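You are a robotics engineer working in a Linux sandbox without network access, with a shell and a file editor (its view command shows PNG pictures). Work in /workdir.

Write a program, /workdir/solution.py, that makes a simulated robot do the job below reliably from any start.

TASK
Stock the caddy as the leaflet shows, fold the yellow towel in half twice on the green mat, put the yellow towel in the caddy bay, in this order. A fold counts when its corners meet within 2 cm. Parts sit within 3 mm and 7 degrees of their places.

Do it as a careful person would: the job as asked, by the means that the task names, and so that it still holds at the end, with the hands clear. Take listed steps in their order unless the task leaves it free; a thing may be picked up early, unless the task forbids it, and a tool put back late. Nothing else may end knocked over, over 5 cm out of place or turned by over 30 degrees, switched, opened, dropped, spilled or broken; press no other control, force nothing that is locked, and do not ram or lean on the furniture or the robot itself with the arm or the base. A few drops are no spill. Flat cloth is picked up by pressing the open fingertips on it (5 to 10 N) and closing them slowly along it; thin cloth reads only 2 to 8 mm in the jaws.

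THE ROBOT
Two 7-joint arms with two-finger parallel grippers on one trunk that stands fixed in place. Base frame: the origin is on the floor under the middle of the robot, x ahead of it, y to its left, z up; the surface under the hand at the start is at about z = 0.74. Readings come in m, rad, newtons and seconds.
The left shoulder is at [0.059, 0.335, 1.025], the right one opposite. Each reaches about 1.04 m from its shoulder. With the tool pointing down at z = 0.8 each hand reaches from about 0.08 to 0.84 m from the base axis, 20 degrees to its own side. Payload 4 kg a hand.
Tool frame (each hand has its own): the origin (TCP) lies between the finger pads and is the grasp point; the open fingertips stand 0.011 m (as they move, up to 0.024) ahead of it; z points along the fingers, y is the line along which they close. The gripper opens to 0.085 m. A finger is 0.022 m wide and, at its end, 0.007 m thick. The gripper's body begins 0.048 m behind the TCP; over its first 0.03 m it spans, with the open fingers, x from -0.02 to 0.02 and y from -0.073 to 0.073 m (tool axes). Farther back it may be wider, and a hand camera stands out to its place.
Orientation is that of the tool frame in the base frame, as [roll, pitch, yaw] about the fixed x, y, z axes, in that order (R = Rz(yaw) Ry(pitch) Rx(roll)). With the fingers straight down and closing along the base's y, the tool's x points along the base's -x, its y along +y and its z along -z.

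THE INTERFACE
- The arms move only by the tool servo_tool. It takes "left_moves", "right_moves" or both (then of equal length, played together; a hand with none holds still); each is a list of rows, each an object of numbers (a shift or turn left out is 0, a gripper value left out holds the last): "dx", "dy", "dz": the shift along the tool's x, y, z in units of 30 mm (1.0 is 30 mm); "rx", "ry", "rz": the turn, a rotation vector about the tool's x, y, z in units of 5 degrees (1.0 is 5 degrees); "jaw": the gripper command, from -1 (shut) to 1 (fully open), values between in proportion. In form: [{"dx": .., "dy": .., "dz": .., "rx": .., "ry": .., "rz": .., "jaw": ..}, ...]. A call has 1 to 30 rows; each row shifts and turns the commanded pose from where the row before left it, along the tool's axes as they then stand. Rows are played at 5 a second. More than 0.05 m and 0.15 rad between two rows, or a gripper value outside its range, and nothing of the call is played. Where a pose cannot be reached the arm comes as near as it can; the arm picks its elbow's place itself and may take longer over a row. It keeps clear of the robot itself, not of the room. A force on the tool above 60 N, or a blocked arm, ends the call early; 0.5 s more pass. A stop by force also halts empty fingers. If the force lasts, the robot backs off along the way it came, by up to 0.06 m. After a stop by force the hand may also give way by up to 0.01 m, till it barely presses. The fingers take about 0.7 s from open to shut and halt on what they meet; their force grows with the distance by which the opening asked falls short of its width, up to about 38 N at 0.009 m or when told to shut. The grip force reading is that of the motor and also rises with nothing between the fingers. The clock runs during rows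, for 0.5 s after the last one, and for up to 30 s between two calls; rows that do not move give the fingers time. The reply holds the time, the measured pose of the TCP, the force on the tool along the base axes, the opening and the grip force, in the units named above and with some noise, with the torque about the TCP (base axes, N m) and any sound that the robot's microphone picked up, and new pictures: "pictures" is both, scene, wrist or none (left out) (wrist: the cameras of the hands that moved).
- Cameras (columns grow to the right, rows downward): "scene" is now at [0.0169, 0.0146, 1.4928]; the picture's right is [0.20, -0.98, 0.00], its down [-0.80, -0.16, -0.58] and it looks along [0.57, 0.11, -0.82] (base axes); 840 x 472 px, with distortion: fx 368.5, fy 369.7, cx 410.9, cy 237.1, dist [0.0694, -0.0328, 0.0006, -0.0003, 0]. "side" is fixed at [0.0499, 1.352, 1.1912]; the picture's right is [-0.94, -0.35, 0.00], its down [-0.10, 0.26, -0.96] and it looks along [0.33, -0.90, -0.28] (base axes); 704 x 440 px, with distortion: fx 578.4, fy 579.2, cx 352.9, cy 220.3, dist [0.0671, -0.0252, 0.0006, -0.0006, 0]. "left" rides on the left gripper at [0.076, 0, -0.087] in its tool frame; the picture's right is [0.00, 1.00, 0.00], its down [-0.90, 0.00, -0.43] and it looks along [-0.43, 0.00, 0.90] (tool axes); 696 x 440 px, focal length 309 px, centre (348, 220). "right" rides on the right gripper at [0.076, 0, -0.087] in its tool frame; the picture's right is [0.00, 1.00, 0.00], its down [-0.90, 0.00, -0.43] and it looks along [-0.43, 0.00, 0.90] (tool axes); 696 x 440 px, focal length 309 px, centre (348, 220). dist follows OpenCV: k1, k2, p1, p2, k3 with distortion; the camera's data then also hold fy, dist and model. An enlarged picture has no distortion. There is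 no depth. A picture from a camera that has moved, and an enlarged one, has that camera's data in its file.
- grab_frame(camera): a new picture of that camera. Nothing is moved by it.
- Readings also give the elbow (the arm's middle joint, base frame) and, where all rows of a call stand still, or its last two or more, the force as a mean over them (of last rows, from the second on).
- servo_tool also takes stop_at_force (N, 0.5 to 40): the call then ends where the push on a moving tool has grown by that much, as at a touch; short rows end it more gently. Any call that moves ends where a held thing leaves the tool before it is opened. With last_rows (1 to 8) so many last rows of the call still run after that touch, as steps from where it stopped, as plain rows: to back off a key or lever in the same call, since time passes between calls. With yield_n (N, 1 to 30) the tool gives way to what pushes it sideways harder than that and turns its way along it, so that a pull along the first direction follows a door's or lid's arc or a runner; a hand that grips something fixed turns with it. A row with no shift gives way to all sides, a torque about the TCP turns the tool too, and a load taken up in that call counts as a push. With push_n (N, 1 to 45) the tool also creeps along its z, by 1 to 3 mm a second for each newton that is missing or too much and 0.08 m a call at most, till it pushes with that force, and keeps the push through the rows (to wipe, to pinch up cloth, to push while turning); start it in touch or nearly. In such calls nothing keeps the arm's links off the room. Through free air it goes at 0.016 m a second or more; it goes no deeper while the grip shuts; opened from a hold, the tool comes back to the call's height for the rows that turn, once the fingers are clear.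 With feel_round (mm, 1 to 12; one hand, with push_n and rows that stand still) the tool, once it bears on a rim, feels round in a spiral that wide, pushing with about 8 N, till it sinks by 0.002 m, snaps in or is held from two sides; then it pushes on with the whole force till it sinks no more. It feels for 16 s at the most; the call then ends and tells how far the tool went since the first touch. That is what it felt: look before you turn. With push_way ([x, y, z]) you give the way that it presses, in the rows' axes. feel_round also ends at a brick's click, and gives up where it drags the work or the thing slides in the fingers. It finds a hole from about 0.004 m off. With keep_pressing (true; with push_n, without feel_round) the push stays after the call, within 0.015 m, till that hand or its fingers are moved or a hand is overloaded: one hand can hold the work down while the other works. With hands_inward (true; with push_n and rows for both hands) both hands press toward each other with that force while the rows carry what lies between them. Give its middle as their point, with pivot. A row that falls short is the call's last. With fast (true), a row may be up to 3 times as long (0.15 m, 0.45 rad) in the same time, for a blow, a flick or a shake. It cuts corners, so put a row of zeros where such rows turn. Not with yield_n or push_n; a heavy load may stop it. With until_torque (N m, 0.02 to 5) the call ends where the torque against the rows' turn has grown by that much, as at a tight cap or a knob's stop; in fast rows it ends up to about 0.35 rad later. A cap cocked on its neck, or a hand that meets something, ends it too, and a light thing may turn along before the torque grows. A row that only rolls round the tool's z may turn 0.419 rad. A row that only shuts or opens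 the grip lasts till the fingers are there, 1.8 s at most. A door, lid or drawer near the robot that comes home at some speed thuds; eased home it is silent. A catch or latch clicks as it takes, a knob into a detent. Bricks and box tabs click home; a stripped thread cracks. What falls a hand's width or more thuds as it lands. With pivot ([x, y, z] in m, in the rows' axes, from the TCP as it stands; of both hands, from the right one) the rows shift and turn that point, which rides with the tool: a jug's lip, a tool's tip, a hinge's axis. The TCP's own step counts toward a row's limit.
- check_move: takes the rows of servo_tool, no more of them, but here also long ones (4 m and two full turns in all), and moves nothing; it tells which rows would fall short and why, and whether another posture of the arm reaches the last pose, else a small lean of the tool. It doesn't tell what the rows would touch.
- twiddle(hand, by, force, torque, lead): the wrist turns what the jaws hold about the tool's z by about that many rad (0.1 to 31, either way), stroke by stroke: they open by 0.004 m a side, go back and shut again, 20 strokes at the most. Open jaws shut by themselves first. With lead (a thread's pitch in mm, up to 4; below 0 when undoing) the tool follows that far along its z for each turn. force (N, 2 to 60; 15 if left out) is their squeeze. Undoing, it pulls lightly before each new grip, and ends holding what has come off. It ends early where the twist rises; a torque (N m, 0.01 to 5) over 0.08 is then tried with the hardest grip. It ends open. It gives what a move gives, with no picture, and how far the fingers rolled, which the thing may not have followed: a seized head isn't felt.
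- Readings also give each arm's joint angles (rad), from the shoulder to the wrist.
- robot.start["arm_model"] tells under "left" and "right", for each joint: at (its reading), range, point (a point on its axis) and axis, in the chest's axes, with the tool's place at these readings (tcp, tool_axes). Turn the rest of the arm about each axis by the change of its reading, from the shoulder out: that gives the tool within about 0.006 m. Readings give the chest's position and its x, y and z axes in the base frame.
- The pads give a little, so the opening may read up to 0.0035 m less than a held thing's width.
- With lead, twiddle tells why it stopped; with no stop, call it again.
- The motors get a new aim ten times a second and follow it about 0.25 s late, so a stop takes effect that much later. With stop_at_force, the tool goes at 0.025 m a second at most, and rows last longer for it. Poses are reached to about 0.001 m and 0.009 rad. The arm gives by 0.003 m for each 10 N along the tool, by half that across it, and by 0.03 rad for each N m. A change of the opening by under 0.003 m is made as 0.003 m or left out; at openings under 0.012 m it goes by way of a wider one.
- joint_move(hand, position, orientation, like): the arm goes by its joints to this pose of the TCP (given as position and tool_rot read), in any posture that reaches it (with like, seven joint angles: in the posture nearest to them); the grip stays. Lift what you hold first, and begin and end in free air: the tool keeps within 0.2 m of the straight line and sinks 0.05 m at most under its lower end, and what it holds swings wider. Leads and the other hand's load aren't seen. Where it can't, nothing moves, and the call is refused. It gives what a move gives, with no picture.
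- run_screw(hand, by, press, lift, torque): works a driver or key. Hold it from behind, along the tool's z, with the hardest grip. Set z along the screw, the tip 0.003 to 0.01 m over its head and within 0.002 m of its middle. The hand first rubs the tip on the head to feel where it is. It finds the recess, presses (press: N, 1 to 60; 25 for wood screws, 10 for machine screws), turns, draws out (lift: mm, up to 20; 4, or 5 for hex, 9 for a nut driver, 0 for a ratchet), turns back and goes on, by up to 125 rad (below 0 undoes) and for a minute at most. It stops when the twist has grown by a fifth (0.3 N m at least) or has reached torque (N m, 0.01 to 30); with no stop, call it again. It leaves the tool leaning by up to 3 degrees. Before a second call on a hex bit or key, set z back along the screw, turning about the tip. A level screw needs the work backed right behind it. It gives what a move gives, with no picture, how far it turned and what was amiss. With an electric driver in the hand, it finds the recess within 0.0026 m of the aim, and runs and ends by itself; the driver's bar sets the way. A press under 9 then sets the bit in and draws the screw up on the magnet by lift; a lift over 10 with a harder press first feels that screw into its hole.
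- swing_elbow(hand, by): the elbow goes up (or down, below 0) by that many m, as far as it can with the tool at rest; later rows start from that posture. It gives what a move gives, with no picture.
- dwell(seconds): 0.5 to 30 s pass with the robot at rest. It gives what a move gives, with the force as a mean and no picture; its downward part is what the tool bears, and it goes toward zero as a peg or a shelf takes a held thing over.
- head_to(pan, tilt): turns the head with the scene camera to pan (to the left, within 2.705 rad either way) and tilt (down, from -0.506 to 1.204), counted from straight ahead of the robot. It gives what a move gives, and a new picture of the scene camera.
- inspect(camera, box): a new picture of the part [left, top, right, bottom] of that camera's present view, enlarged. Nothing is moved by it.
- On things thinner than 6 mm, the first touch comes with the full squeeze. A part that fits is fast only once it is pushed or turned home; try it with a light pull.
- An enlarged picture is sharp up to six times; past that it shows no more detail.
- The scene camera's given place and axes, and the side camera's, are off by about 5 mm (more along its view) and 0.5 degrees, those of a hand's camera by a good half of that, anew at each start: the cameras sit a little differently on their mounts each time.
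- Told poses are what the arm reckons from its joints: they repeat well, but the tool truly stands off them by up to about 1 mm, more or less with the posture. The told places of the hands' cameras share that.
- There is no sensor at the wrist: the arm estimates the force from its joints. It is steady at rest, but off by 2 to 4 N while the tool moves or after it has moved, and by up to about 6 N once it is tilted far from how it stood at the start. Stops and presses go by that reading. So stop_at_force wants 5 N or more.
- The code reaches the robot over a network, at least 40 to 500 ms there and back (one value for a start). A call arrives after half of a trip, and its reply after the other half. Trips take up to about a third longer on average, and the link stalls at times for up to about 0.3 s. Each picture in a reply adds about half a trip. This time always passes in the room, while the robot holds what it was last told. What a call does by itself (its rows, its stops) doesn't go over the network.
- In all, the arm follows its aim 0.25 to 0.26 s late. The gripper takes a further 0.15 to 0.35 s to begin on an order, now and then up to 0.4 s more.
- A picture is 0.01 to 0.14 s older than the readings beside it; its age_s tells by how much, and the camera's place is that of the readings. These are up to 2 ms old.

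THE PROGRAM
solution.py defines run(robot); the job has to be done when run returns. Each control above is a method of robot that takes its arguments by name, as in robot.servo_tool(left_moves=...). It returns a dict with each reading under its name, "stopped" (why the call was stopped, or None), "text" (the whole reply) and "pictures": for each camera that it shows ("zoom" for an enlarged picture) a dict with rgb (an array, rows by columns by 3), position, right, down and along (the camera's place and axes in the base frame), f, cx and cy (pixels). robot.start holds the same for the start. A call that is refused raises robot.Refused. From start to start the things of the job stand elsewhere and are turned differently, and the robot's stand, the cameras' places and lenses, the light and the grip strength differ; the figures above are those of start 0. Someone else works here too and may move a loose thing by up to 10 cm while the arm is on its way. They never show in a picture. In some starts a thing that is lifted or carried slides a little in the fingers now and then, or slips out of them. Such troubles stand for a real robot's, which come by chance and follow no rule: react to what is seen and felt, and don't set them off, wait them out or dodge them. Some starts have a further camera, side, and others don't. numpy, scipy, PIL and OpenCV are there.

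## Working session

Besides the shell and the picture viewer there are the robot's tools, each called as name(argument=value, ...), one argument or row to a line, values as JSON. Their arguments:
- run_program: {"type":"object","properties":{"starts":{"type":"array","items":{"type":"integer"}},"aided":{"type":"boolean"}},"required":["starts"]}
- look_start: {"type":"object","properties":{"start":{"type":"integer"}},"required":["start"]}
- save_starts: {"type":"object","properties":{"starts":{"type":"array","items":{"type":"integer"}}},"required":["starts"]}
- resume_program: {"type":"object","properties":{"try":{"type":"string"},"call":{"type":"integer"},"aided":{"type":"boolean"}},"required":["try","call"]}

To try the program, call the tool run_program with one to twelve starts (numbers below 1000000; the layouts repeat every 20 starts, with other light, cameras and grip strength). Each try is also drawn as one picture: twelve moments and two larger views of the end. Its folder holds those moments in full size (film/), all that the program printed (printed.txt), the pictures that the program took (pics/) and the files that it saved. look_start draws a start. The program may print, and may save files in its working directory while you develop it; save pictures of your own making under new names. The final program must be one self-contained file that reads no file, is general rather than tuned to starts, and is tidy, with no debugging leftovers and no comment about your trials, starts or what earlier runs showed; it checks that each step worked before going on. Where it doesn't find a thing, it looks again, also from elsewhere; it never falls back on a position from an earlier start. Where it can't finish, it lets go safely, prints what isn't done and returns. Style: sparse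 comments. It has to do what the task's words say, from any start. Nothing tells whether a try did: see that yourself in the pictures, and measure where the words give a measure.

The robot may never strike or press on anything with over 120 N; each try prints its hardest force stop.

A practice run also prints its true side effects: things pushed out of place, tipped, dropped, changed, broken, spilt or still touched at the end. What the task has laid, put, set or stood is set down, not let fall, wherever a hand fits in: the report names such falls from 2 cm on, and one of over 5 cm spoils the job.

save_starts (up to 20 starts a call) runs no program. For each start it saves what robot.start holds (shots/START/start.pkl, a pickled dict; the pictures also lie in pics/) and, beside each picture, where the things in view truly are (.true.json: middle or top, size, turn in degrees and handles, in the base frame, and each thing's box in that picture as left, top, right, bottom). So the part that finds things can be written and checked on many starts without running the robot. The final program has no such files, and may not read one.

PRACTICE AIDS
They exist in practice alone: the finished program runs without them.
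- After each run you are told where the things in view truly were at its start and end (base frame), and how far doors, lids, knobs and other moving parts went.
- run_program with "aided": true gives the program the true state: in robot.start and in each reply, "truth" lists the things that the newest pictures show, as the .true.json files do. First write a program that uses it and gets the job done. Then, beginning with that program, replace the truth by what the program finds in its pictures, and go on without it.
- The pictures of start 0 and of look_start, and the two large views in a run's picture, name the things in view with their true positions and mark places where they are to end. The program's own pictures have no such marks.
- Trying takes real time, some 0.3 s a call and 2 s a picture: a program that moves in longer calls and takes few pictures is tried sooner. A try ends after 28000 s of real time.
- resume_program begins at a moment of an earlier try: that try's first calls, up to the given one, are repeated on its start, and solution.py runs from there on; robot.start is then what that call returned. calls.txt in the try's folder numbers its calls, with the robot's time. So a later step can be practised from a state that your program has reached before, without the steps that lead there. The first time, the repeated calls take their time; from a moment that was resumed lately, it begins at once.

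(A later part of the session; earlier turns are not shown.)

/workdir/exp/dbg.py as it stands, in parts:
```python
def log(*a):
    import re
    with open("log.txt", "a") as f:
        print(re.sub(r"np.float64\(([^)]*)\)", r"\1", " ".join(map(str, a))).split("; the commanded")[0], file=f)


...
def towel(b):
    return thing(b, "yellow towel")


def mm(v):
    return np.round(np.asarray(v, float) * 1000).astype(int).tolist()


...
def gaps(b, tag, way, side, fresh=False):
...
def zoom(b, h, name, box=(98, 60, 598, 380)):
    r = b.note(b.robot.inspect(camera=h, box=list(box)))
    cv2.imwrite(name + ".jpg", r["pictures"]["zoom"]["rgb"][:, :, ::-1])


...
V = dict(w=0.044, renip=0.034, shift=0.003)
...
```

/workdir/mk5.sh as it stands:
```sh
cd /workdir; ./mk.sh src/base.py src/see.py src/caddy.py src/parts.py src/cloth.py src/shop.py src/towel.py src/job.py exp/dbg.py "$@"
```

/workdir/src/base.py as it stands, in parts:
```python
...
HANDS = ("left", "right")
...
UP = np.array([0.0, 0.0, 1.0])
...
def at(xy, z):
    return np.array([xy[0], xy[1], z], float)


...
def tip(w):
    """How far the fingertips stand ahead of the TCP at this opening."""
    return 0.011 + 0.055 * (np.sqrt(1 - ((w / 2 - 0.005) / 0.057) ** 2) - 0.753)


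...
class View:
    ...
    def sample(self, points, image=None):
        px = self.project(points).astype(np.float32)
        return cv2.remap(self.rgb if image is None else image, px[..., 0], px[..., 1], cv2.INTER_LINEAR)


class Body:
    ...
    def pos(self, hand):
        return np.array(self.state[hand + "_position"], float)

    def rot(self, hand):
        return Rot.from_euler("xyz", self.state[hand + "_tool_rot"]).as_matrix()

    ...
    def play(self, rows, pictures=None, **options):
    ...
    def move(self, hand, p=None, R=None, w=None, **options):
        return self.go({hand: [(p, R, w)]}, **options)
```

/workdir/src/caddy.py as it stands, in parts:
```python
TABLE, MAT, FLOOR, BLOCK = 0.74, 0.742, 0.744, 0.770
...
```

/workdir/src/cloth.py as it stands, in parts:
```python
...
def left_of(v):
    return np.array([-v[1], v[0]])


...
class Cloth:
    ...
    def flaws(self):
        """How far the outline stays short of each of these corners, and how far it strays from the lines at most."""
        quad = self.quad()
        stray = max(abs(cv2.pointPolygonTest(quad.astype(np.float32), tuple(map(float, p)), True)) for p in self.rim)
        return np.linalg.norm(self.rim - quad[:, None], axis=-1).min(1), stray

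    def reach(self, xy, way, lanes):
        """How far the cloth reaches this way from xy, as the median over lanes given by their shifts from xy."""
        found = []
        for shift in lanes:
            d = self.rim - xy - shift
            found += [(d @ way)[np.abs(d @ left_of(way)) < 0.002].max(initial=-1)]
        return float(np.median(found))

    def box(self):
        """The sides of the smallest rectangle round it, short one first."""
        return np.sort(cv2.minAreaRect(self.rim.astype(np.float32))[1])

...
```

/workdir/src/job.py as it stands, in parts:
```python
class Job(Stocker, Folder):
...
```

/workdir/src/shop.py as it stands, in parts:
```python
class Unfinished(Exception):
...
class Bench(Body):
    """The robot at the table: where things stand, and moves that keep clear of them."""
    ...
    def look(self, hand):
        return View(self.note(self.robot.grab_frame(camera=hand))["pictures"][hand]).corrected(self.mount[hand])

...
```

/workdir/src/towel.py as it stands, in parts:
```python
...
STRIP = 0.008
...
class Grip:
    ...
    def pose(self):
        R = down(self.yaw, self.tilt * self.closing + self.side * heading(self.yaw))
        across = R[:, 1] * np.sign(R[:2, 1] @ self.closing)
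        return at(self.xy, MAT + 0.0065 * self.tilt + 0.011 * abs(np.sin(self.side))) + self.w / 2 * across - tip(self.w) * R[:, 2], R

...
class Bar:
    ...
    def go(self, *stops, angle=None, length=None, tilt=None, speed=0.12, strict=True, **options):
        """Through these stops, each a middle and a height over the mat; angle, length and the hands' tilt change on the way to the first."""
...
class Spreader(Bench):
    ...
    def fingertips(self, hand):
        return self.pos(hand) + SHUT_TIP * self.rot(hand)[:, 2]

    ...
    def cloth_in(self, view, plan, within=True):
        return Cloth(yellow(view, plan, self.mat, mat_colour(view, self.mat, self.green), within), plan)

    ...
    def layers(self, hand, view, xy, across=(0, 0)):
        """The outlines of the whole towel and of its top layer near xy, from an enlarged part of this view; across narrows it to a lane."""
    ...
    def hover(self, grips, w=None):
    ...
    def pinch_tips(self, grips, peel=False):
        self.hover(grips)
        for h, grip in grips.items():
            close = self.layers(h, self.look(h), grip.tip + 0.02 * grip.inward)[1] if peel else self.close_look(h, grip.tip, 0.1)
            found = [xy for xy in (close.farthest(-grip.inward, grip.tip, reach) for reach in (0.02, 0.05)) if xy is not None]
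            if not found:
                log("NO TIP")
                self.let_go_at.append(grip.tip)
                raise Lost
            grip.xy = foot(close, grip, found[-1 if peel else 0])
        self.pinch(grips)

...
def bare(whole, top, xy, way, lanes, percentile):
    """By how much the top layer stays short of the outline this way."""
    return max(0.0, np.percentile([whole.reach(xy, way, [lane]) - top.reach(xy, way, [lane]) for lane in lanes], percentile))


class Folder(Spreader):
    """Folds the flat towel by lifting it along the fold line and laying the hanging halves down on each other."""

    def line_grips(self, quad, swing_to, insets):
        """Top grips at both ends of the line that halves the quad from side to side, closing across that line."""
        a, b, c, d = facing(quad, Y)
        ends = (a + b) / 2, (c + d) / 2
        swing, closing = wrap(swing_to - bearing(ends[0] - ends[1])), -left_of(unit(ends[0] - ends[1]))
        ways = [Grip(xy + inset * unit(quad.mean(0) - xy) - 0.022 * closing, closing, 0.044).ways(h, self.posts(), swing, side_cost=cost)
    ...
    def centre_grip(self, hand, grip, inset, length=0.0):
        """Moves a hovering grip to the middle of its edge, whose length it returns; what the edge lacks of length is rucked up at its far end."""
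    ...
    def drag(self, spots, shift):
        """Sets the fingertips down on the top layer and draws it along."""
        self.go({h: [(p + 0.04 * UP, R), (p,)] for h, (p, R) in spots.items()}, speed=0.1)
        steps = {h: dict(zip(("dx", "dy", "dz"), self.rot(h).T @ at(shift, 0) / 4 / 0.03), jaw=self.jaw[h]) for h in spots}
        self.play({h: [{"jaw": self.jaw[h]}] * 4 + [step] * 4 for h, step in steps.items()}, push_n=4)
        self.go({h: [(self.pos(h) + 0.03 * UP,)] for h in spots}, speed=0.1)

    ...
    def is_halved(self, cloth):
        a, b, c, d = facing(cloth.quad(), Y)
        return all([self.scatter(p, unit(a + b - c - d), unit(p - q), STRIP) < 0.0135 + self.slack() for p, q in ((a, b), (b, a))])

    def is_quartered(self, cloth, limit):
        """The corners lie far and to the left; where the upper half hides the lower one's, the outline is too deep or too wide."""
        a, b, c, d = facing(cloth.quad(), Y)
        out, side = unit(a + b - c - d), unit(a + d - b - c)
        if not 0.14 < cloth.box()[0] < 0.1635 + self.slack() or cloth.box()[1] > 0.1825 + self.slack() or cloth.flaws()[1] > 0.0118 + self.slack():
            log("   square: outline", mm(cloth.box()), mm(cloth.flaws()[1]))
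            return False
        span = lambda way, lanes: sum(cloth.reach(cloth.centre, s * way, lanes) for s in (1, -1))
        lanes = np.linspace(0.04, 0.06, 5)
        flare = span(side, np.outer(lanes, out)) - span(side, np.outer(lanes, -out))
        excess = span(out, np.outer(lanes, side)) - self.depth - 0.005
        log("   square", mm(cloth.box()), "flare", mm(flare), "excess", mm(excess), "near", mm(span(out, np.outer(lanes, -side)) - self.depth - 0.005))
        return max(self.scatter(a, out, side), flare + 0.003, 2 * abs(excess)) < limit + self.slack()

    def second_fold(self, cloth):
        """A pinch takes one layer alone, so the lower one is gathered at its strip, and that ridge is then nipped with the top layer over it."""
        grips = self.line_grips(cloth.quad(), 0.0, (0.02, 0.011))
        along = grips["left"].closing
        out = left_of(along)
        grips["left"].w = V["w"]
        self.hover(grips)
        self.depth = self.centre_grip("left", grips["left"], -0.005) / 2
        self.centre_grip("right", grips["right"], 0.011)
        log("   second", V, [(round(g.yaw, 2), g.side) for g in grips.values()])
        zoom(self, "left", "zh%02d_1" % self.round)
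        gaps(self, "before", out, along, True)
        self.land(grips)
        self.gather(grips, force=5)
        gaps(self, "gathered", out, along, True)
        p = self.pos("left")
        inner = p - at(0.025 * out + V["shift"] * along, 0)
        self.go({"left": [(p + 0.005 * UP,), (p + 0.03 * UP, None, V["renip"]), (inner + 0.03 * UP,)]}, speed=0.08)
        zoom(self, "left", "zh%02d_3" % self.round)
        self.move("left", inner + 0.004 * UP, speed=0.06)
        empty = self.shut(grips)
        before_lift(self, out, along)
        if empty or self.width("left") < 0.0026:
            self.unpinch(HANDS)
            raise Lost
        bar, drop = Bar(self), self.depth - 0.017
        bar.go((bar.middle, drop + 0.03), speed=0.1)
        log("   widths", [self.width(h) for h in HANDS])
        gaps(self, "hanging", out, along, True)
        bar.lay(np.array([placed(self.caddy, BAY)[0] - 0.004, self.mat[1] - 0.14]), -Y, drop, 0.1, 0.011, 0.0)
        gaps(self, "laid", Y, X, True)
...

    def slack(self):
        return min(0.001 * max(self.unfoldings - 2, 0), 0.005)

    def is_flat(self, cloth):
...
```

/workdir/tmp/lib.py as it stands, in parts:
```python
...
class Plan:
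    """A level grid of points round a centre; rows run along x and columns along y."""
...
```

```bash
cd /workdir; cp src/towel.py tmp/towel_103.py; python3 - <<'E'
import re
s=open('src/towel.py').read()
def rep(a,b):
    global s
    assert s.count(a)==1,(a,s.count(a))
    s=s.replace(a,b)
rep('''class Folder(Spreader):''','''def strip_width(view, cloth, xy, out):
    """How far inside the outline the top layer's edge shows, in the lane through xy."""
    lanes, depths = np.outer(np.linspace(-0.007, 0.007, 15), left_of(out)), np.arange(0, 0.018, 0.00025)
    edges = np.polyval(np.polyfit(range(15), [cloth.reach(xy, out, [lane]) for lane in lanes], 1), range(15))
    points = xy + lanes[:, None] + (edges[:, None] - depths)[..., None] * out
    light = np.log(view.sample(np.insert(points, 2, MAT + 0.002, axis=-1))[..., :2].mean((0, 2)) + 8)
    step, line = (ndimage.gaussian_filter1d(light, 2, order=k) for k in (1, 2))
    strength = np.hypot(step, 3 * np.maximum(line, 0)) * (depths > 0.003)
    return depths[strength.argmax()] if strength.max() > 0.01 else 0.0


class Folder(Spreader):''')
rep('''    def second_fold(self, cloth):''','''    def widen_strip(self, grips):
        """Draws the top layer back until the strip has room for the left fingertips; returns its width."""
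        grip, out = grips["left"], left_of(grips["left"].closing)
        for tries_left in (2, 1, 0):
            view = self.look("left")
            cloth = self.cloth_in(view, Plan(grip.xy, 0.12, 0.001, MAT + 0.002))
            if not cloth.found:
                break
            width = min(strip_width(view, cloth, grip.xy + k * grip.closing, out) for k in (-0.003, grip.w + 0.003))
            log("   strip", round(1000 * width, 1))
            if width > (0.0068 if tries_left else 0.006):
                return width
            if tries_left:
                p, R = grips["right"].pose()
                self.drag({"right": (p + at(0.016 * out, 0.007), R)}, (width - STRIP - 0.0025) * out)
                self.move("right", p + 0.07 * UP, speed=0.1)
                gaps(self, "dragged", out, grip.closing, True)
        raise Lost

    def layers_even(self, along):
        """Whether the left hand has drawn in both layers alike at the far end, which the fold will hide."""
        xy = self.fingertips("left")[:2] + (self.depth - 0.03) * along
        short = bare(*self.layers("left", self.look("left"), xy), xy, along, np.outer(np.linspace(-0.012, 0.004, 5), left_of(along)), 50)
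        log("   top short", mm(short))
        return short < 0.0055

    def second_fold(self, cloth):''')
rep('''        grips["left"].w = V["w"]
        self.hover(grips)
        self.depth = self.centre_grip("left", grips["left"], -0.005) / 2
''','''        self.hover(grips)
        overlap = np.clip(self.widen_strip(grips) - 0.0015, 0.005, 0.008)
        self.depth = self.centre_grip("left", grips["left"], overlap - 0.011) / 2
''')
rep('''        log("   second", V, [(round(g.yaw, 2), g.side) for g in grips.values()])
        zoom(self, "left", "zh%02d_1" % self.round)
''','''        log("   second", [(round(g.yaw, 2), g.side) for g in grips.values()])
''')
rep('V["shift"]','0.003'); rep('V["renip"]','0.034')
rep('''        zoom(self, "left", "zh%02d_3" % self.round)
''','')
rep('''        if empty or self.width("left") < 0.0026:''','''        if empty or not 0.003 < self.width("left") < 0.007 or not self.layers_even(along):''')
rep('''    def slack(self):
        return min(0.001 * max(self.unfoldings - 2, 0), 0.005)
''','''    def slack(self, after):
        """The checks keep a margin to the task's measure, which is given up bit by bit after many refolds."""
        return np.clip(0.001 * (self.unfoldings - after), 0, 0.004)
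''')
rep('0.0135 + self.slack()','0.0135 + self.slack(1)')
rep('''        if not 0.14 < cloth.box()[0] < 0.1635 + self.slack() or cloth.box()[1] > 0.1825 + self.slack() or cloth.flaws()[1] > 0.0118 + self.slack():''',
'''        slack = self.slack(5)
        if not 0.14 < cloth.box()[0] < 0.1635 + slack or cloth.box()[1] > 0.1825 + slack or cloth.flaws()[1] > 0.0118 + slack:''')
rep('< limit + self.slack()','< limit + slack')
open('src/towel.py','w').write(s)
E
cat mk.sh; grep -l "resume\|self.folds = 1\|folds, " exp/*.py | head; grep "^cal" runs/103_start127/log.txt; grep -E "^=== (7|8|9) " runs/103_start127/log.txt | cut -c1-100; grep -n -B3 -A3 " 3[0-9][0-9].[0-9] s inspect" runs/103_start127/calls.txt | head -40; sed -n 186,265p src/base.py; grep -n "class Bench" -A40 src/shop.py
```

```text
#!/bin/bash
cat "$@" > /workdir/solution.py
python3 -m py_compile /workdir/solution.py
exp/dbg.py
exp/i1.py
exp/i2.py
exp/i3.py
exp/i4.py
exp/i5.py
exp/p1.py
exp/p2.py
exp/q1.py
exp/q2.py
cal [[0.00158, 0.00344, -0.00171, -0.00077, 0.00023, -3e-05], [0.00115, -0.00226, -0.00084, 0.00099, 0.00065, 0.00018]] [0.4766, -0.0092, 0.0009] [0.5006, 0.3388]
=== 7 256.1 folds 0 area 1.03 box [301, 330] short [1, 4, 8, 1] stray 6 0.99 [[685, 466, 754], [694,
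=== 8 296.8 folds 1 area 0.52 box [169, 301] short [7, 8, 1, 3] stray 6 0.5 [[644, 394, 743], [361, 
=== 9 328.2 folds 1 area 0.50 box [173, 298] short [11, 13, 3, 1] stray 10 0.48 [[645, 388, 743], [3
144-144 302.2 s servo_tool
145-145 302.3 s grab_frame
146-146 302.4 s grab_frame
147:147 302.5 s inspect
148-148 302.6 s grab_frame
149-149 304.2 s servo_tool
150-150 312.2 s servo_tool
151-151 312.2 s grab_frame
152-152 313.8 s servo_tool
153:153 313.9 s inspect
154-154 315.1 s servo_tool
155-155 317.2 s servo_tool
156-156 317.3 s grab_frame
157:157 317.4 s inspect
158:158 317.5 s inspect
159-159 321.5 s servo_tool
160-160 322.6 s servo_tool
161-161 324.5 s servo_tool
162-162 328.2 s servo_tool
163-163 328.3 s grab_frame
164:164 328.4 s inspect
165:165 328.9 s inspect
166-166 332.5 s servo_tool
167-167 332.5 s grab_frame
168:168 332.6 s inspect
169-169 333.1 s grab_frame
170:170 333.2 s inspect
171-171 335.1 s servo_tool
172-172 339.1 s servo_tool
173-173 342.3 s servo_tool
class Body:
    """The robot with its last readings."""

    def __init__(self, robot):
        self.robot = robot
        self.state = {}
        self.note(robot.start)
        self.jaw = {h: 2 * min(self.width(h), MAX_OPEN) / MAX_OPEN - 1 for h in HANDS}

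    def note(self, reply):
        self.state.update(reply)
        return reply

    def pos(self, hand):
        return np.array(self.state[hand + "_position"], float)

    def rot(self, hand):
        return Rot.from_euler("xyz", self.state[hand + "_tool_rot"]).as_matrix()

    def width(self, hand):
        return self.state[hand + "_gripper_width"]

    def force(self, hand):
        return np.array(self.state[hand + "_force"], float)

    def joints(self, hand):
        return np.array(self.state[hand + "_joint angles"], float)

    def leaning(self, hand, p):
        """The pose at p with the hand turned as it is, as far as that is in reach."""
        return p, reaching(hand, p, *yaw_lean(self.rot(hand)))

    def rows(self, paths, speed=0.2, spin=0.7):
        """Rows through each hand's waypoints (position, orientation, opening); None keeps a value."""
        now = {}
        for h in paths:
            yaw, lean = yaw_lean(self.rot(h))
            by_joint = np.pi + ROLL_SIGN[h] * self.joints(h)[6] + outward(h, self.pos(h))
            now[h] = np.r_[self.pos(h), by_joint + wrap(yaw - by_joint), lean, self.jaw[h]]
        out = {h: [] for h in paths}
        for points in zip(*paths.values()):
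            goal, n = {}, 1.0
            for h, point in zip(paths, points):
                p, R, w = (tuple(point) + (None, None))[:3]
                g = goal[h] = now[h].copy()
                if p is not None:
                    g[:3] = p
                if R is not None:
                    g[:6] = unwound(h, g[:3], R)
                if w is not None:
                    g[6] = np.clip(2 * w / MAX_OPEN - 1, -1, 1)
                d = g - now[h]
                n = max(n, 5 * norm(d[:3]) / speed, 5 * (abs(d[3]) + norm(d[4:6])) / spin)
            for h in paths:
                line = np.linspace(now[h], goal[h], int(np.ceil(n - 1e-6)) + 1)
                for a, b in zip(line, line[1:]):
                    Ra, Rb = down(a[3], a[4:6]), down(b[3], b[4:6])
                    step = np.r_[Ra.T @ (b - a)[:3] / 0.03, Rot.from_matrix(Ra.T @ Rb).as_rotvec(degrees=True) / 5, b[6]]
                    out[h].append(dict(zip(("dx", "dy", "dz", "rx", "ry", "rz", "jaw"), map(float, step))))
            now = goal
        return out

    def play(self, rows, pictures=None, **options):
        n = len(next(iter(rows.values())))
        for i in range(0, n, 30):
            call = {h + "_moves": r[i:i + 30] for h, r in rows.items()}
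            if pictures and i + 30 >= n:
                call["pictures"] = pictures
            reply = self.note(self.robot.servo_tool(**call, **options))
            for h, r in rows.items():
                self.jaw[h] = r[i:i + 30][-1]["jaw"]
            if reply["stopped"]:
                break
        return reply

    def go(self, paths, speed=0.2, spin=0.7, **options):
        return self.play(self.rows(paths, speed, spin), **options)

    def move(self, hand, p=None, R=None, w=None, **options):
        return self.go({hand: [(p, R, w)]}, **options)
7:class Bench(Body):
8-    """The robot at the table: where things stand, and moves that keep clear of them."""
9-
10-    def __init__(self, robot):
11-        super().__init__(robot)
12-        self.mount = {h: np.zeros(6) for h in HANDS}
13-        self.caddy = None
14-        self.loose, self.stocked, self.rack, self.in_hand = [], [], [], None
15-
16-    def look(self, hand):
17-        return View(self.note(self.robot.grab_frame(camera=hand))["pictures"][hand]).corrected(self.mount[hand])
18-
19-    def hole(self, i):
20-        return placed(self.caddy, HOLES[i, :2])
21-
22-    def posts(self):
23-        """What stands on the table, as upright cylinders; the strip behind the caddy is left to the leaflet."""
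24-        parts = self.loose + [(LEAFLET[i], self.hole(i)) for i in self.stocked]
25-        walls = np.r_[np.linspace((-1, 1), (1, 1), 24), np.linspace((-1, -1), (1, -1), 24), np.linspace((-1, -1), (-1, 1), 18)] * (CADDY_HALF - 0.008)
26-        return np.array([(*xy, kind.radius, FLOOR + kind.height) for kind, xy in parts] + [(*xy, 0.008, 0.774) for xy in placed(self.caddy, walls)] +
27-                        [(*xy, 0.028, 0.772) for xy in self.rack] +
28-                        [(*placed(self.caddy, (0.27 + 0.27 * (z - TABLE), y)), 0.02, z) for y in np.arange(-0.3, 0.2, 0.02) for z in (0.8, 0.9, 1.005)])
29-
30-    def route(self, hand, p, R, w, load=None):
31-        """Waypoints up, across and down to a pose, as low as the things on the table allow; load is the radius and the drop of a held part."""
32-        posts, ends = self.posts(), ((self.pos(hand), self.rot(hand)), (p, R))
33-        for z in np.arange(min(q[2] for q, _ in ends), 1.2, 0.015):
34-            tops = [(q, S) if z <= q[2] else (at(q, z), reaching(hand, at(q, z), *yaw_lean(S))) for q, S in ends]
35-            line = np.linspace(*(unwound(hand, *top) for top in tops), 24)[1:-1]
36-            balls = np.concatenate([hand_balls(q[:3], down(q[3], q[4:]), max(w, self.width(hand))) for q in line])
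37-            if gap_to_posts(balls, posts) > 0.015 and (not load or gap_to_posts(np.c_[line[:, :2], line[:, 2] - load[1], np.zeros(len(line))], posts + [0, 0, load[0] + 0.01, 0]) > 0.015):
38-                break
39-        return [tops[0], (*tops[1], None if load else w), (p, R)]
40-
41-    def fly(self, hand, p, R, w, speed=0.24):
42-        self.go({hand: self.route(hand, p, R, w)}, speed)
43-        return norm(self.pos(hand) - p) < 0.004
44-
45-    def park(self, hand):
46-        p = at(self.caddy[:2] + (-0.05, 0.42), 1.05) if hand == "left" else np.array([0.42, self.caddy[1] - 0.25, 1.05])
47-        self.fly(hand, p, reaching(hand, p, outward(hand, p) + np.pi), MAX_OPEN)
```

```bash
cd /workdir; grep "^cal" runs/103_start129/log.txt; grep -E "^=== (3|4|5) " runs/103_start129/log.txt | cut -c1-100; T=$(grep -E "^=== 4 " runs/103_start129/log.txt | cut -d' ' -f3); grep " $T s" runs/103_start129/calls.txt
CAL=$(grep "^cal" runs/103_start129/log.txt | cut -c5- | sed 's/\] \[/], [/g')
cat > exp/r9.py <<E


LIMIT = 1
_next, _sw, _posts, _run = Folder.next_step, strip_width, Bench.posts, run
seen = []


def strip_width(*a):
    seen.append(0)
    return _sw(*a) - 0.002 * (len(seen) < 3)


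def prepare(self):
    mounts, caddy, mat = $CAL
    self.mount = dict(zip(HANDS, np.array(mounts)))
    self.caddy, self.mat = np.array(caddy), np.array(mat)


def next_step(self, cloth):
    if self.round == 0:
        self.folds = 1
    _next(self, cloth)


def posts(self):
    keep, self.stocked = self.stocked, list(range(8))
    out = _posts(self)
    self.stocked = keep
    return out


def run(robot):
    Job.stock = Job.check_stock = lambda self: None
    Job.posts, Job.prepare, Job.next_step = posts, prepare, next_step
    _run(robot)
E
./mk5.sh exp/r9.py
```

```text
cal [[-0.00282, 8e-05, 0.00087, 1e-05, -0.00011, 0.00013], [0.00253, 0.00024, 0.00211, -0.0001, 0.00166, 0.0005]] [0.4751, -0.2096, -0.0026] [0.5031, 0.1384]
=== 3 158.2 folds 0 area 1.00 box [302, 328] short [4, 7, 3, 2] stray 11 0.96 [[345, -4, 743], [354,
=== 4 205.1 folds 1 area 0.53 box [170, 302] short [6, 7, 2, 1] stray 5 0.51 [[370, 114, 747], [656,
=== 5 254.1 folds 2 area 0.28 box [163, 168] short [5, 5, 4, 4] stray 4 0.26 [[492, 130, 749], [495,
80 205.1 s servo_tool
```

resume_program(
  try="103_start129",
  call=80,
  aided=true,
)

```text
start 129: the program ran to its end; ended at 267 s after 37 calls; force stops 0; side effects: none; picture: runs/104_start129/film.png
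truly, at the start (base frame, m): mix oil bottle middle [0.531, -0.394, 0.789], turned 168.0 degrees; mix oil bottle middle [0.428, -0.384, 0.789], turned -172.0 degrees; fuel stabilizer bottle middle [0.61, -0.5, 0.796], turned 11.0 degrees; grease jar middle [0.677, -0.365, 0.769], turned -105.0 degrees; plug socket middle [0.35, -0.535, 0.771], turned -89.0 degrees; long spark plug middle [0.36, -0.382, 0.787], turned 0.0 degrees; long spark plug middle [0.36, -0.43, 0.787], turned 0.0 degrees; tire gauge middle [0.36, -0.478, 0.808], turned 0.0 degrees; yellow towel middle [0.54, 0.152, 0.762], its own corners [[0.523, 0.165, 0.743], [0.498, 0.055, 0.775], [0.495, 0.051, 0.782], [0.634, 0.211, 0.743]], 27% lying open; green mat top [0.5, 0.135, 0.742], turned -90.0 degrees; caddy bay top [0.419, -0.21, 0.744], turned -90.0 degrees; tractor caddy middle [0.475, -0.21, 0.757], turned -90.0 degrees; leaflet middle [0.83, -0.299, 0.873], turned -93.0 degrees
truly, at the end (base frame, m): mix oil bottle middle [0.531, -0.394, 0.789], turned 168.0 degrees; mix oil bottle middle [0.428, -0.384, 0.789], turned -172.0 degrees; fuel stabilizer bottle middle [0.61, -0.5, 0.796], turned 11.0 degrees; grease jar middle [0.677, -0.365, 0.769], turned -105.0 degrees; plug socket middle [0.35, -0.535, 0.771], turned -89.0 degrees; long spark plug middle [0.36, -0.382, 0.787], turned 0.0 degrees; long spark plug middle [0.36, -0.43, 0.787], turned 0.0 degrees; tire gauge middle [0.36, -0.478, 0.808], turned 0.0 degrees; yellow towel middle [0.42, 0.054, 0.746], its own corners [[0.493, 0.124, 0.752], [0.501, 0.113, 0.743], [0.497, 0.125, 0.745], [0.498, 0.127, 0.748]], 26% lying open; green mat top [0.5, 0.135, 0.742], turned -90.0 degrees; caddy bay top [0.419, -0.21, 0.744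], turned -90.0 degrees; tractor caddy middle [0.475, -0.21, 0.757], turned -90.0 degrees; leaflet middle [0.83, -0.299, 0.873], turned -93.0 degrees
Done: the caddy is stocked and the folded towel lies in its bay.
```

```bash
cd /workdir; cut -c1-200 runs/104*/log.txt; tail -3 runs/104*/calls.txt
```

```text
STEP 205.1
STEP 205.1
=== 0 206.3 folds 0 area 0.53 box [170, 302] short [6, 7, 2, 1] stray 5 0.51 [[370, 114, 747], [656, 186, 745], [657, 190, 743], [367, 121, 744]]
   scatter 6 top [4, 0] tips 2 tip [-6, -3]
   scatter 4 top [0, 0] tips 4 tip [-6, -2]
   strip 5.0
   gaps dragged [((2, 1), [-4, -2, 2]), ((3, 0), [-7, 1, 3])]
   strip 7.0
   centre left moved [0, -24] edge 302
   centre right moved [-1, 1] edge 296
   second [(-1.34, 0.0), (-1.34, -0.3)]
   gaps before [((2, 1), [-4, -2, 2]), ((3, 0), [-7, 1, 3])]
   down [1.5, 4.6] [6.1, 5.2] [0.0, -0.3]
   gaps gathered [((2, 1), [-4, 0, 2]), ((3, 0), [-7, 0, 3])]
   pinched line [0.0049, 0.0032]
   gaps both [((2, 1), [-4, -1, 2]), ((3, 0), [-7, 2, 4])]
   top short 0
   widths [0.0049, 0.0032]
   gaps hanging max 30 xy 30 [[2, 3, 28], [0, 0, 30], [3, 12, 35], [-5, -17, 35]]
   gaps laid max 18 xy 15 [[-13, 4, 1], [0, 0, 3], [2, 1, 7], [0, -4, 11]]
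   gaps fold2 max 16 xy 14 [[-12, 4, 1], [0, 0, 3], [2, 1, 6], [-1, -4, 10]]
=== 1 265.7 folds 2 area 0.28 box [160, 169] short [4, 3, 3, 6] stray 4 0.26 [[493, 124, 752], [501, 113, 743], [497, 125, 745], [498, 127, 748]]
   gaps now max 16 xy 14 [[-12, 4, 1], [0, 0, 3], [2, 1, 6], [-1, -4, 10]]
STEP 265.7
STEP 265.7
TRUE mix oil bott 7 [-10, -102] 0.74 0 
TRUE mix oil bott 7 [-113, -92] 0.74 0 
TRUE fuel stabili 3 [8, -200] 0.74 0 
TRUE grease jar 3 [75, -65] 0.74 0 
TRUE plug socket 7 [-191, -243] 0.74 0 
TRUE long spark p 7 [-181, -90] 0.744 0 0.0
TRUE long spark p 7 [-181, -138] 0.744 0 0.0
TRUE tire gauge 7 [-181, -186] 0.744 0 
TRUE leaflet 3 [228, 1] 0.74 0 
115 262.4 s grab_frame
116 265.7 s servo_tool
117 266.1 s grab_frame
```

```bash
cd /workdir; grep -A14 "^=== 3 " runs/103_start129/log.txt | cut -c1-160; grep -A12 "^=== 4 " runs/103_start129/log.txt | cut -c1-160; for d in runs/103_start*; do grep -h -E "gaps fold1|gaps now \[" $d/log.txt | grep -A1 fold1 | cut -c1-90| paste - - ; done | grep -v "^--" | head -50; ls runs/104_start129/pics
```

```text
=== 3 158.2 folds 0 area 1.00 box [302, 328] short [4, 7, 3, 2] stray 11 0.96 [[345, -4, 743], [354, 290, 743], [667, 270, 756], [665, -8, 753]]
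  *  1.00 [302, 328] stray 11 nr0 r5 z1 s7 | fr3 r8 z11 s3 | fl2 r8 z14 s2 | nl1 r3 z1 s4
   order [1, 2, 3, 0]
   centre left moved [4, 2] edge 327
   centre right moved [6, -1] edge 330
   aims {'left': [(-159, -269), (-163, 25), (151, 18), (161, -260)], 'right': [(-162, -20), (-165, 274), (149, 267), (158, -10)]} [(-1.61, 0.0), (-1.61, 0.0)]
   down [1.3, 1.9] [8.6, 7.3] [0.0, 0.0]
   pinched line [0.0023, 0.0029]
   gaps fold1 [((3, 0), [0, -2, 2]), ((1, 2), [-4, -3, 0])]
=== 4 205.1 folds 1 area 0.53 box [170, 302] short [6, 7, 2, 1] stray 5 0.51 [[370, 114, 747], [656, 186, 745], [657, 190, 743], [367, 121, 744]]
   gaps now [((2, 1), [-4, -1, 2]), ((3, 0), [-7, 3, 3])]
   scatter 6 top [4, 0] tips 2 tip [-6, -3]
   scatter 4 top [0, 0] tips 4 tip [-7, -1]
   centre left moved [0, -23] edge 302
   centre right moved [0, 2] edge 296
=== 4 205.1 folds 1 area 0.53 box [170, 302] short [6, 7, 2, 1] stray 5 0.51 [[370, 114, 747], [656, 186, 745], [657, 190, 743], [367, 121, 744]]
   gaps now [((2, 1), [-4, -1, 2]), ((3, 0), [-7, 3, 3])]
   scatter 6 top [4, 0] tips 2 tip [-6, -3]
   scatter 4 top [0, 0] tips 4 tip [-7, -1]
   centre left moved [0, -23] edge 302
   centre right moved [0, 2] edge 296
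   second {'w': 0.044, 'renip': 0.034, 'shift': 0.003} [(-1.35, 0.0), (-1.35, -0.3)]
   gaps before [((2, 1), [-4, -2, 2]), ((3, 0), [-7, 1, 3])]
   down [1.4, 3.9] [4.9, 4.6] [0.0, -0.3]
   gaps gathered [((2, 1), [0, -5, 2]), ((3, 0), [-8, 0, 4])]
   pinched line [0.004, 0.0029]
   gaps both [((2, 1), [-1, -1, 2]), ((3, 0), [-8, 1, 3])]
   lengths [133, 135, -134, -133]
   gaps fold1 [((3, 2), [1, 1, 1]), ((0, 1), [-14, 16, 16])]	   gaps now [((0, 1), [-20, -13, 17]), ((3, 2), [-10, -1, 3])]
   gaps fold1 [((3, 2), [1, 4, 1]), ((0, 1), [-7, 11, 18])]	   gaps now [((0, 1), [-19, -6, 19]), ((3, 2), [-9, -1, 4])]
   gaps fold1 [((3, 0), [-1, -4, 2]), ((2, 1), [4, 7, 2])]	   gaps now [((2, 1), [-7, -3, 3]), ((3, 0), [-9, 6, 5])]
   gaps now [((1, 0), [-6, 4, 9]), ((2, 3), [-13, 23, 12])]	   gaps fold1 [((3, 0), [-11, -3, 23]), ((2, 1), [-1, 2, 15])]
   gaps now [((2, 1), [-11, 2, 15]), ((3, 0), [-17, 8, 20])]	
   gaps fold1 [((1, 0), [4, 1, 11]), ((2, 3), [4, -2, 1])]	   gaps now [((2, 3), [-4, 5, 3]), ((1, 0), [-6, -1, 6])]
   gaps fold1 [((2, 3), [2, -5, 0]), ((0, 1), [0, 4, 6])]	   gaps now [((0, 1), [-9, -1, 6]), ((3, 2), [-9, -2, 1])]
   gaps now [((0, 1), [-9, -3, 4]), ((3, 2), [-10, 2, 3])]	
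   gaps fold1 [((1, 2), [3, 3, 2]), ((0, 3), [1, 5, 8])]	   gaps now [((0, 3), [-9, 1, 9]), ((1, 2), [1, 0, 2])]
   gaps now [((0, 3), [-10, -5, 8]), ((2, 1), [7, 6, 1])]	
   gaps fold1 [((3, 0), [5, -2, 4]), ((1, 2), [-3, -3, 0])]	   gaps now [((2, 1), [-7, -1, 3]), ((3, 0), [-3, 2, 5])]
   gaps fold1 [((2, 1), [-6, -10, 16]), ((3, 0), [4, -5, 3])]	   gaps now [((3, 0), [-3, 7, 3]), ((2, 1), [-12, 12, 15])]
   gaps now [((0, 3), [-8, -1, 2]), ((1, 2), [-11, -2, 4])]	   gaps fold1 [((2, 1), [-11, -8, 4]), ((0, 3), [2, 5, 0])]
   gaps now [((0, 3), [9, -9, 1]), ((2, 1), [-13, 13, 4])]	
   gaps fold1 [((3, 0), [0, -2, 2]), ((1, 2), [-4, -3, 0])]	   gaps now [((2, 1), [-4, -1, 2]), ((3, 0), [-7, 3, 3])]
   gaps fold1 [((2, 1), [7, -17, 10]), ((3, 0), [-2, -10, 5])]	   gaps now [((3, 0), [-8, 12, 6]), ((2, 1), [2, 16, 10])]
   gaps fold1 [((2, 1), [7, -6, 2]), ((3, 0), [7, -18, 3])]	   gaps now [((3, 0), [-2, 15, 7]), ((2, 1), [0, 6, 7])]
   gaps fold1 [((2, 3), [-8, -7, 6]), ((1, 0), [2, -4, 1])]	   gaps now [((1, 0), [-5, 7, 1]), ((2, 3), [-13, 12, 5])]
   gaps fold1 [((2, 3), [0, -1, 3]), ((1, 0), [6, -1, 3])]	   gaps now [((1, 0), [-3, 3, 2]), ((2, 3), [-9, 3, 4])]
   gaps fold1 [((0, 1), [-1, -9, 2]), ((3, 2), [-4, 4, 14])]	   gaps now [((3, 2), [-9, -1, 12]), ((0, 1), [-6, 11, 4])]
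   gaps fold1 [((2, 3), [3, -5, 0]), ((0, 1), [-2, 11, 14])]	   gaps now [((0, 1), [-11, -7, 12]), ((2, 3), [10, 3, 1])]
   gaps fold1 [((1, 0), [-1, 2, 10]), ((3, 2), [-5, -5, 1])]	   gaps now [((2, 3), [-3, -3, 2]), ((1, 0), [-10, -1, 10])]
   gaps now [((2, 3), [-7, 0, 3]), ((1, 0), [-7, -1, 4])]	
   gaps fold1 [((0, 1), [2, -3, 0]), ((3, 2), [1, -9, 2])]	   gaps now [((3, 2), [-2, 14, 5]), ((0, 1), [-6, 3, 3])]
   gaps fold1 [((0, 1), [1, -2, 1]), ((3, 2), [8, -3, 4])]	   gaps now [((3, 2), [0, 6, 9]), ((0, 1), [-1, 4, 2])]
   gaps fold1 [((1, 0), [1, -1, 1]), ((2, 3), [1, 2, 1])]	   gaps now [((2, 3), [-7, 2, 2]), ((1, 0), [-8, 3, 4])]
   gaps fold1 [((3, 2), [2, 3, 5]), ((0, 1), [-3, 11, 18])]	   gaps now [((0, 1), [-11, -8, 17]), ((3, 2), [-6, -2, 5])]
   gaps now [((0, 1), [-12, -7, 12]), ((3, 2), [-5, 0, 7])]	
108_left.json
108_left.png
109_zoom.json
109_zoom.png
110_zoom.json
110_zoom.png
113_left.json
113_left.png
118_scene.json
118_scene.png
119_left.json
119_left.png
120_left.json
120_left.png
121_right.json
121_right.png
122_scene.json
122_scene.png
125_scene.json
125_scene.png
129_left.json
129_left.png
130_zoom.json
130_zoom.png
131_zoom.json
131_zoom.png
132_left.json
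132_left.png
133_zoom.json
133_zoom.png
136_scene.json
136_scene.png
139_scene.json
139_scene.png
143_scene.json
143_scene.png
145_left.json
145_left.png
```

```bash
cd /workdir; python3 - <<'E'
s=open('src/towel.py').read()
def rep(a,b):
    global s
    assert s.count(a)==1,(a,s.count(a))
    s=s.replace(a,b)
rep('''    def widen_strip(self, grips):''','''    def widen_strip(self, grip):''')
rep('''        grip, out = grips["left"], left_of(grips["left"].closing)
''','''        out, (p, R) = left_of(grip.closing), grip.pose()
''')
rep('''                p, R = grips["right"].pose()
                self.drag({"right": (p + at(0.016 * out, 0.007), R)}, (width - STRIP - 0.0025) * out)
                self.move("right", p + 0.07 * UP, speed=0.1)
''','''                self.drag({"left": (p + at(-0.012 * out, 0.007), R)}, (width - STRIP - 0.0025) * out)
                self.move("left", p + 0.07 * UP, speed=0.1)
''')
rep('self.widen_strip(grips)','self.widen_strip(grips["left"])')
open('src/towel.py','w').write(s)
E
./mk5.sh exp/r9.py
```

```text
(no output)
```

resume_program(
  try="103_start129",
  call=80,
  aided=true,
)

```text
start 129: the program ran to its end; ended at 270 s after 37 calls; force stops 0; side effects: none; picture: runs/105_start129/film.png
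truly, at the start (base frame, m): mix oil bottle middle [0.531, -0.394, 0.789], turned 168.0 degrees; mix oil bottle middle [0.428, -0.384, 0.789], turned -172.0 degrees; fuel stabilizer bottle middle [0.61, -0.5, 0.796], turned 11.0 degrees; grease jar middle [0.677, -0.365, 0.769], turned -105.0 degrees; plug socket middle [0.35, -0.535, 0.771], turned -89.0 degrees; long spark plug middle [0.36, -0.382, 0.787], turned 0.0 degrees; long spark plug middle [0.36, -0.43, 0.787], turned 0.0 degrees; tire gauge middle [0.36, -0.478, 0.808], turned 0.0 degrees; yellow towel middle [0.54, 0.152, 0.762], its own corners [[0.523, 0.165, 0.743], [0.498, 0.055, 0.775], [0.495, 0.051, 0.782], [0.634, 0.211, 0.743]], 27% lying open; green mat top [0.5, 0.135, 0.742], turned -90.0 degrees; caddy bay top [0.419, -0.21, 0.744], turned -90.0 degrees; tractor caddy middle [0.475, -0.21, 0.757], turned -90.0 degrees; leaflet middle [0.83, -0.299, 0.873], turned -93.0 degrees
truly, at the end (base frame, m): mix oil bottle middle [0.531, -0.394, 0.789], turned 168.0 degrees; mix oil bottle middle [0.428, -0.384, 0.789], turned -172.0 degrees; fuel stabilizer bottle middle [0.61, -0.5, 0.796], turned 11.0 degrees; grease jar middle [0.677, -0.365, 0.769], turned -105.0 degrees; plug socket middle [0.35, -0.535, 0.771], turned -89.0 degrees; long spark plug middle [0.36, -0.382, 0.787], turned 0.0 degrees; long spark plug middle [0.36, -0.43, 0.787], turned 0.0 degrees; tire gauge middle [0.36, -0.478, 0.808], turned 0.0 degrees; yellow towel middle [0.418, 0.059, 0.747], its own corners [[0.49, 0.128, 0.752], [0.498, 0.118, 0.744], [0.496, 0.129, 0.745], [0.496, 0.132, 0.748]], 26% lying open; green mat top [0.5, 0.135, 0.742], turned -90.0 degrees; caddy bay top [0.419, -0.21, 0.744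], turned -90.0 degrees; tractor caddy middle [0.475, -0.21, 0.757], turned -90.0 degrees; leaflet middle [0.83, -0.299, 0.873], turned -93.0 degrees
Done: the caddy is stocked and the folded towel lies in its bay.
```

```bash
cd /workdir; grep -v TRUE runs/105*/log.txt | cut -c1-200
```

```text
STEP 205.1
STEP 205.1
=== 0 206.3 folds 0 area 0.53 box [170, 302] short [6, 6, 1, 0] stray 5 0.51 [[370, 114, 747], [656, 186, 745], [657, 190, 743], [367, 121, 744]]
   scatter 6 top [4, 0] tips 2 tip [-6, -3]
   scatter 2 top [0, 0] tips 2 tip [-5, -2]
   strip 5.2
   gaps dragged [((2, 1), [-2, -3, 2]), ((3, 0), [-7, 1, 3])]
   strip 7.5
   centre left moved [0, -24] edge 301
   centre right moved [-1, 2] edge 296
   second [(-1.34, 0.0), (-1.34, -0.3)]
   gaps before [((2, 1), [-2, -3, 2]), ((3, 0), [-7, 1, 3])]
   down [1.2, 3.8] [6.7, 4.4] [0.0, -0.3]
   gaps gathered [((2, 1), [-4, -1, 2]), ((3, 0), [-8, 0, 3])]
   pinched line [0.004, 0.0029]
   gaps both [((2, 1), [-3, -2, 2]), ((3, 0), [-8, 1, 3])]
   top short 0
   widths [0.004, 0.0029]
   gaps hanging max 38 xy 38 [[3, 1, 24], [0, 0, 25], [7, 7, 32], [-10, -27, 34]]
   gaps laid max 16 xy 15 [[-10, 1, 2], [0, 0, 2], [5, -1, 6], [1, -6, 10]]
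   gaps fold2 max 15 xy 14 [[-11, 2, 2], [0, 0, 3], [3, 0, 6], [-1, -6, 10]]
=== 1 269.6 folds 2 area 0.28 box [160, 168] short [5, 5, 7, 3] stray 5 0.26 [[490, 128, 752], [498, 118, 744], [496, 129, 745], [496, 132, 748]]
   gaps now max 15 xy 14 [[-11, 2, 2], [0, 0, 3], [3, 0, 6], [-1, -6, 10]]
STEP 269.6
STEP 269.6
```

```bash
cd /workdir; cp exp/r9.py exp/r10.py; cat >> exp/r10.py <<'E'


def widen_strip(self, grip):
    out, (p, R) = left_of(grip.closing), grip.pose()

    def measure(tag):
        view = self.look("left")
        cloth = self.cloth_in(view, Plan(grip.xy, 0.12, 0.001, MAT + 0.002))
        log("   strip", tag, [round(1000 * _sw(view, cloth, grip.xy + k * grip.closing, out), 1) for k in (-0.003, grip.w + 0.003)], "edge", round(1000 * cloth.reach(grip.xy, out, np.outer(np.linspace(0, 0.04, 5), grip.closing)), 1))
        gaps(self, "dragged", out, grip.closing)

    measure("first")
    for force, d in ((4, 0.0055), (6, 0.0055), (4, 0.009), (7, -0.006), (7, 0.009)):
        q = p + at(-0.012 * out, 0.007)
        self.go({"left": [(q + 0.02 * UP, R), (q,)]}, speed=0.1)
        step = dict(zip(("dx", "dy", "dz"), self.rot("left").T @ at(-d * out, 0) / 4 / 0.03), jaw=self.jaw["left"])
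        self.play({"left": [{"jaw": self.jaw["left"]}] * 4 + [step] * 4}, push_n=force)
        log("   contact", round(1000 * (self.pos("left")[2] - tip(0.044) - MAT), 1), self.force("left"), "went", round(1000 * (self.pos("left") - q)[:2] @ out, 1))
        measure("pressed")
        self.go({"left": [(self.pos("left") + 0.02 * UP,), (p + 0.07 * UP,)]}, speed=0.1)
        measure((force, d))
    raise Unfinished("end")


Job.widen_strip = widen_strip
Job.let_go_of_all = lambda self: None
E
./mk5.sh exp/r10.py
```

```text
(no output)
```

resume_program(
  try="103_start129",
  call=80,
  aided=true,
)

```text
start 129: the program ran to its end; ended at 252 s after 31 calls; force stops 0; side effects: none; picture: runs/106_start129/film.png
truly, at the start (base frame, m): mix oil bottle middle [0.531, -0.394, 0.789], turned 168.0 degrees; mix oil bottle middle [0.428, -0.384, 0.789], turned -172.0 degrees; fuel stabilizer bottle middle [0.61, -0.5, 0.796], turned 11.0 degrees; grease jar middle [0.677, -0.365, 0.769], turned -105.0 degrees; plug socket middle [0.35, -0.535, 0.771], turned -89.0 degrees; long spark plug middle [0.36, -0.382, 0.787], turned 0.0 degrees; long spark plug middle [0.36, -0.43, 0.787], turned 0.0 degrees; tire gauge middle [0.36, -0.478, 0.808], turned 0.0 degrees; yellow towel middle [0.54, 0.152, 0.762], its own corners [[0.523, 0.165, 0.743], [0.498, 0.055, 0.775], [0.495, 0.051, 0.782], [0.634, 0.211, 0.743]], 27% lying open; green mat top [0.5, 0.135, 0.742], turned -90.0 degrees; caddy bay top [0.419, -0.21, 0.744], turned -90.0 degrees; tractor caddy middle [0.475, -0.21, 0.757], turned -90.0 degrees; leaflet middle [0.83, -0.299, 0.873], turned -93.0 degrees
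truly, at the end (base frame, m): mix oil bottle middle [0.531, -0.394, 0.789], turned 168.0 degrees; mix oil bottle middle [0.428, -0.384, 0.789], turned -172.0 degrees; fuel stabilizer bottle middle [0.61, -0.5, 0.796], turned 11.0 degrees; grease jar middle [0.677, -0.365, 0.769], turned -105.0 degrees; plug socket middle [0.35, -0.535, 0.771], turned -89.0 degrees; long spark plug middle [0.36, -0.382, 0.787], turned 0.0 degrees; long spark plug middle [0.36, -0.43, 0.787], turned 0.0 degrees; tire gauge middle [0.36, -0.478, 0.808], turned 0.0 degrees; yellow towel middle [0.528, 0.08, 0.745], its own corners [[0.373, 0.115, 0.747], [0.651, 0.186, 0.745], [0.657, 0.19, 0.743], [0.367, 0.121, 0.745]], 51% lying open; green mat top [0.5, 0.135, 0.742], turned -90.0 degrees; caddy bay top [0.419, -0.21, 0.744], turned -90.0 degrees; tractor caddy middle [0.475, -0.21, 0.757], turned -90.0 degrees; starter pawl box middle [0.4, 0.5, 0.75], turned 7.0 degrees; leaflet middle [0.83, -0.299, 0.873], turned -93.0 degrees
Not done: folding the towel and putting it in the bay, the last check (end).
```

```bash
cd /workdir; grep -v TRUE runs/106*/log.txt | cut -c1-200
```

```text
STEP 205.1
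STEP 205.1
=== 0 206.3 folds 0 area 0.53 box [170, 302] short [6, 6, 1, 0] stray 5 0.51 [[370, 114, 747], [656, 186, 745], [657, 190, 743], [367, 121, 744]]
   scatter 6 top [4, 0] tips 2 tip [-6, -3]
   scatter 2 top [0, 0] tips 2 tip [-5, -2]
   strip first [7.5, 7.8] edge 18.4
   gaps dragged [((2, 1), [-4, -2, 2]), ((3, 0), [-7, 1, 3])]
   contact 1.8 [ 0.7 -0.4  0.7] went -6.3
   strip pressed [9.5, 8.5] edge 18.3
   gaps dragged [((2, 1), [-2, -3, 2]), ((3, 0), [-7, 1, 3])]
   strip (4, 0.0055) [8.5, 8.2] edge 18.2
   gaps dragged [((2, 1), [-2, -3, 2]), ((3, 0), [-7, 1, 3])]
   contact 1.4 [-1.   1.9  7.9] went -4.9
   strip pressed [12.5, 13.2] edge 18.4
   gaps dragged [((2, 1), [-2, -4, 2]), ((3, 0), [-7, 1, 2])]
   strip (6, 0.0055) [10.5, 10.2] edge 18.4
   gaps dragged [((2, 1), [-2, -4, 2]), ((3, 0), [-7, 1, 2])]
   contact 1.8 [-0.8  2.5  2.2] went -8.4
   strip pressed [16.0, 16.5] edge 18.0
   gaps dragged [((2, 1), [-3, -6, 2]), ((3, 0), [-7, 4, 2])]
   strip (4, 0.009) [16.5, 16.0] edge 18.5
   gaps dragged [((2, 1), [-3, -6, 2]), ((3, 0), [-7, 3, 2])]
   contact 1.5 [ 0.6 -4.4  7.5] went 2.6
   strip pressed [12.5, 11.8] edge 18.6
   gaps dragged [((2, 1), [-2, -5, 2]), ((3, 0), [-7, 3, 2])]
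   strip (7, -0.006) [13.8, 13.0] edge 18.4
   gaps dragged [((2, 1), [-2, -5, 2]), ((3, 0), [-7, 3, 3])]
   contact 1.4 [-3.   0.7  4.1] went -7.1
   strip pressed [16.0, 17.8] edge 17.9
   gaps dragged [((2, 1), [-3, -7, 2]), ((3, 0), [-6, 5, 2])]
   strip (7, 0.009) [13.0, 16.8] edge 18.2
   gaps dragged [((2, 1), [-3, -7, 2]), ((3, 0), [-7, 4, 2])]
UNFINISHED end
```

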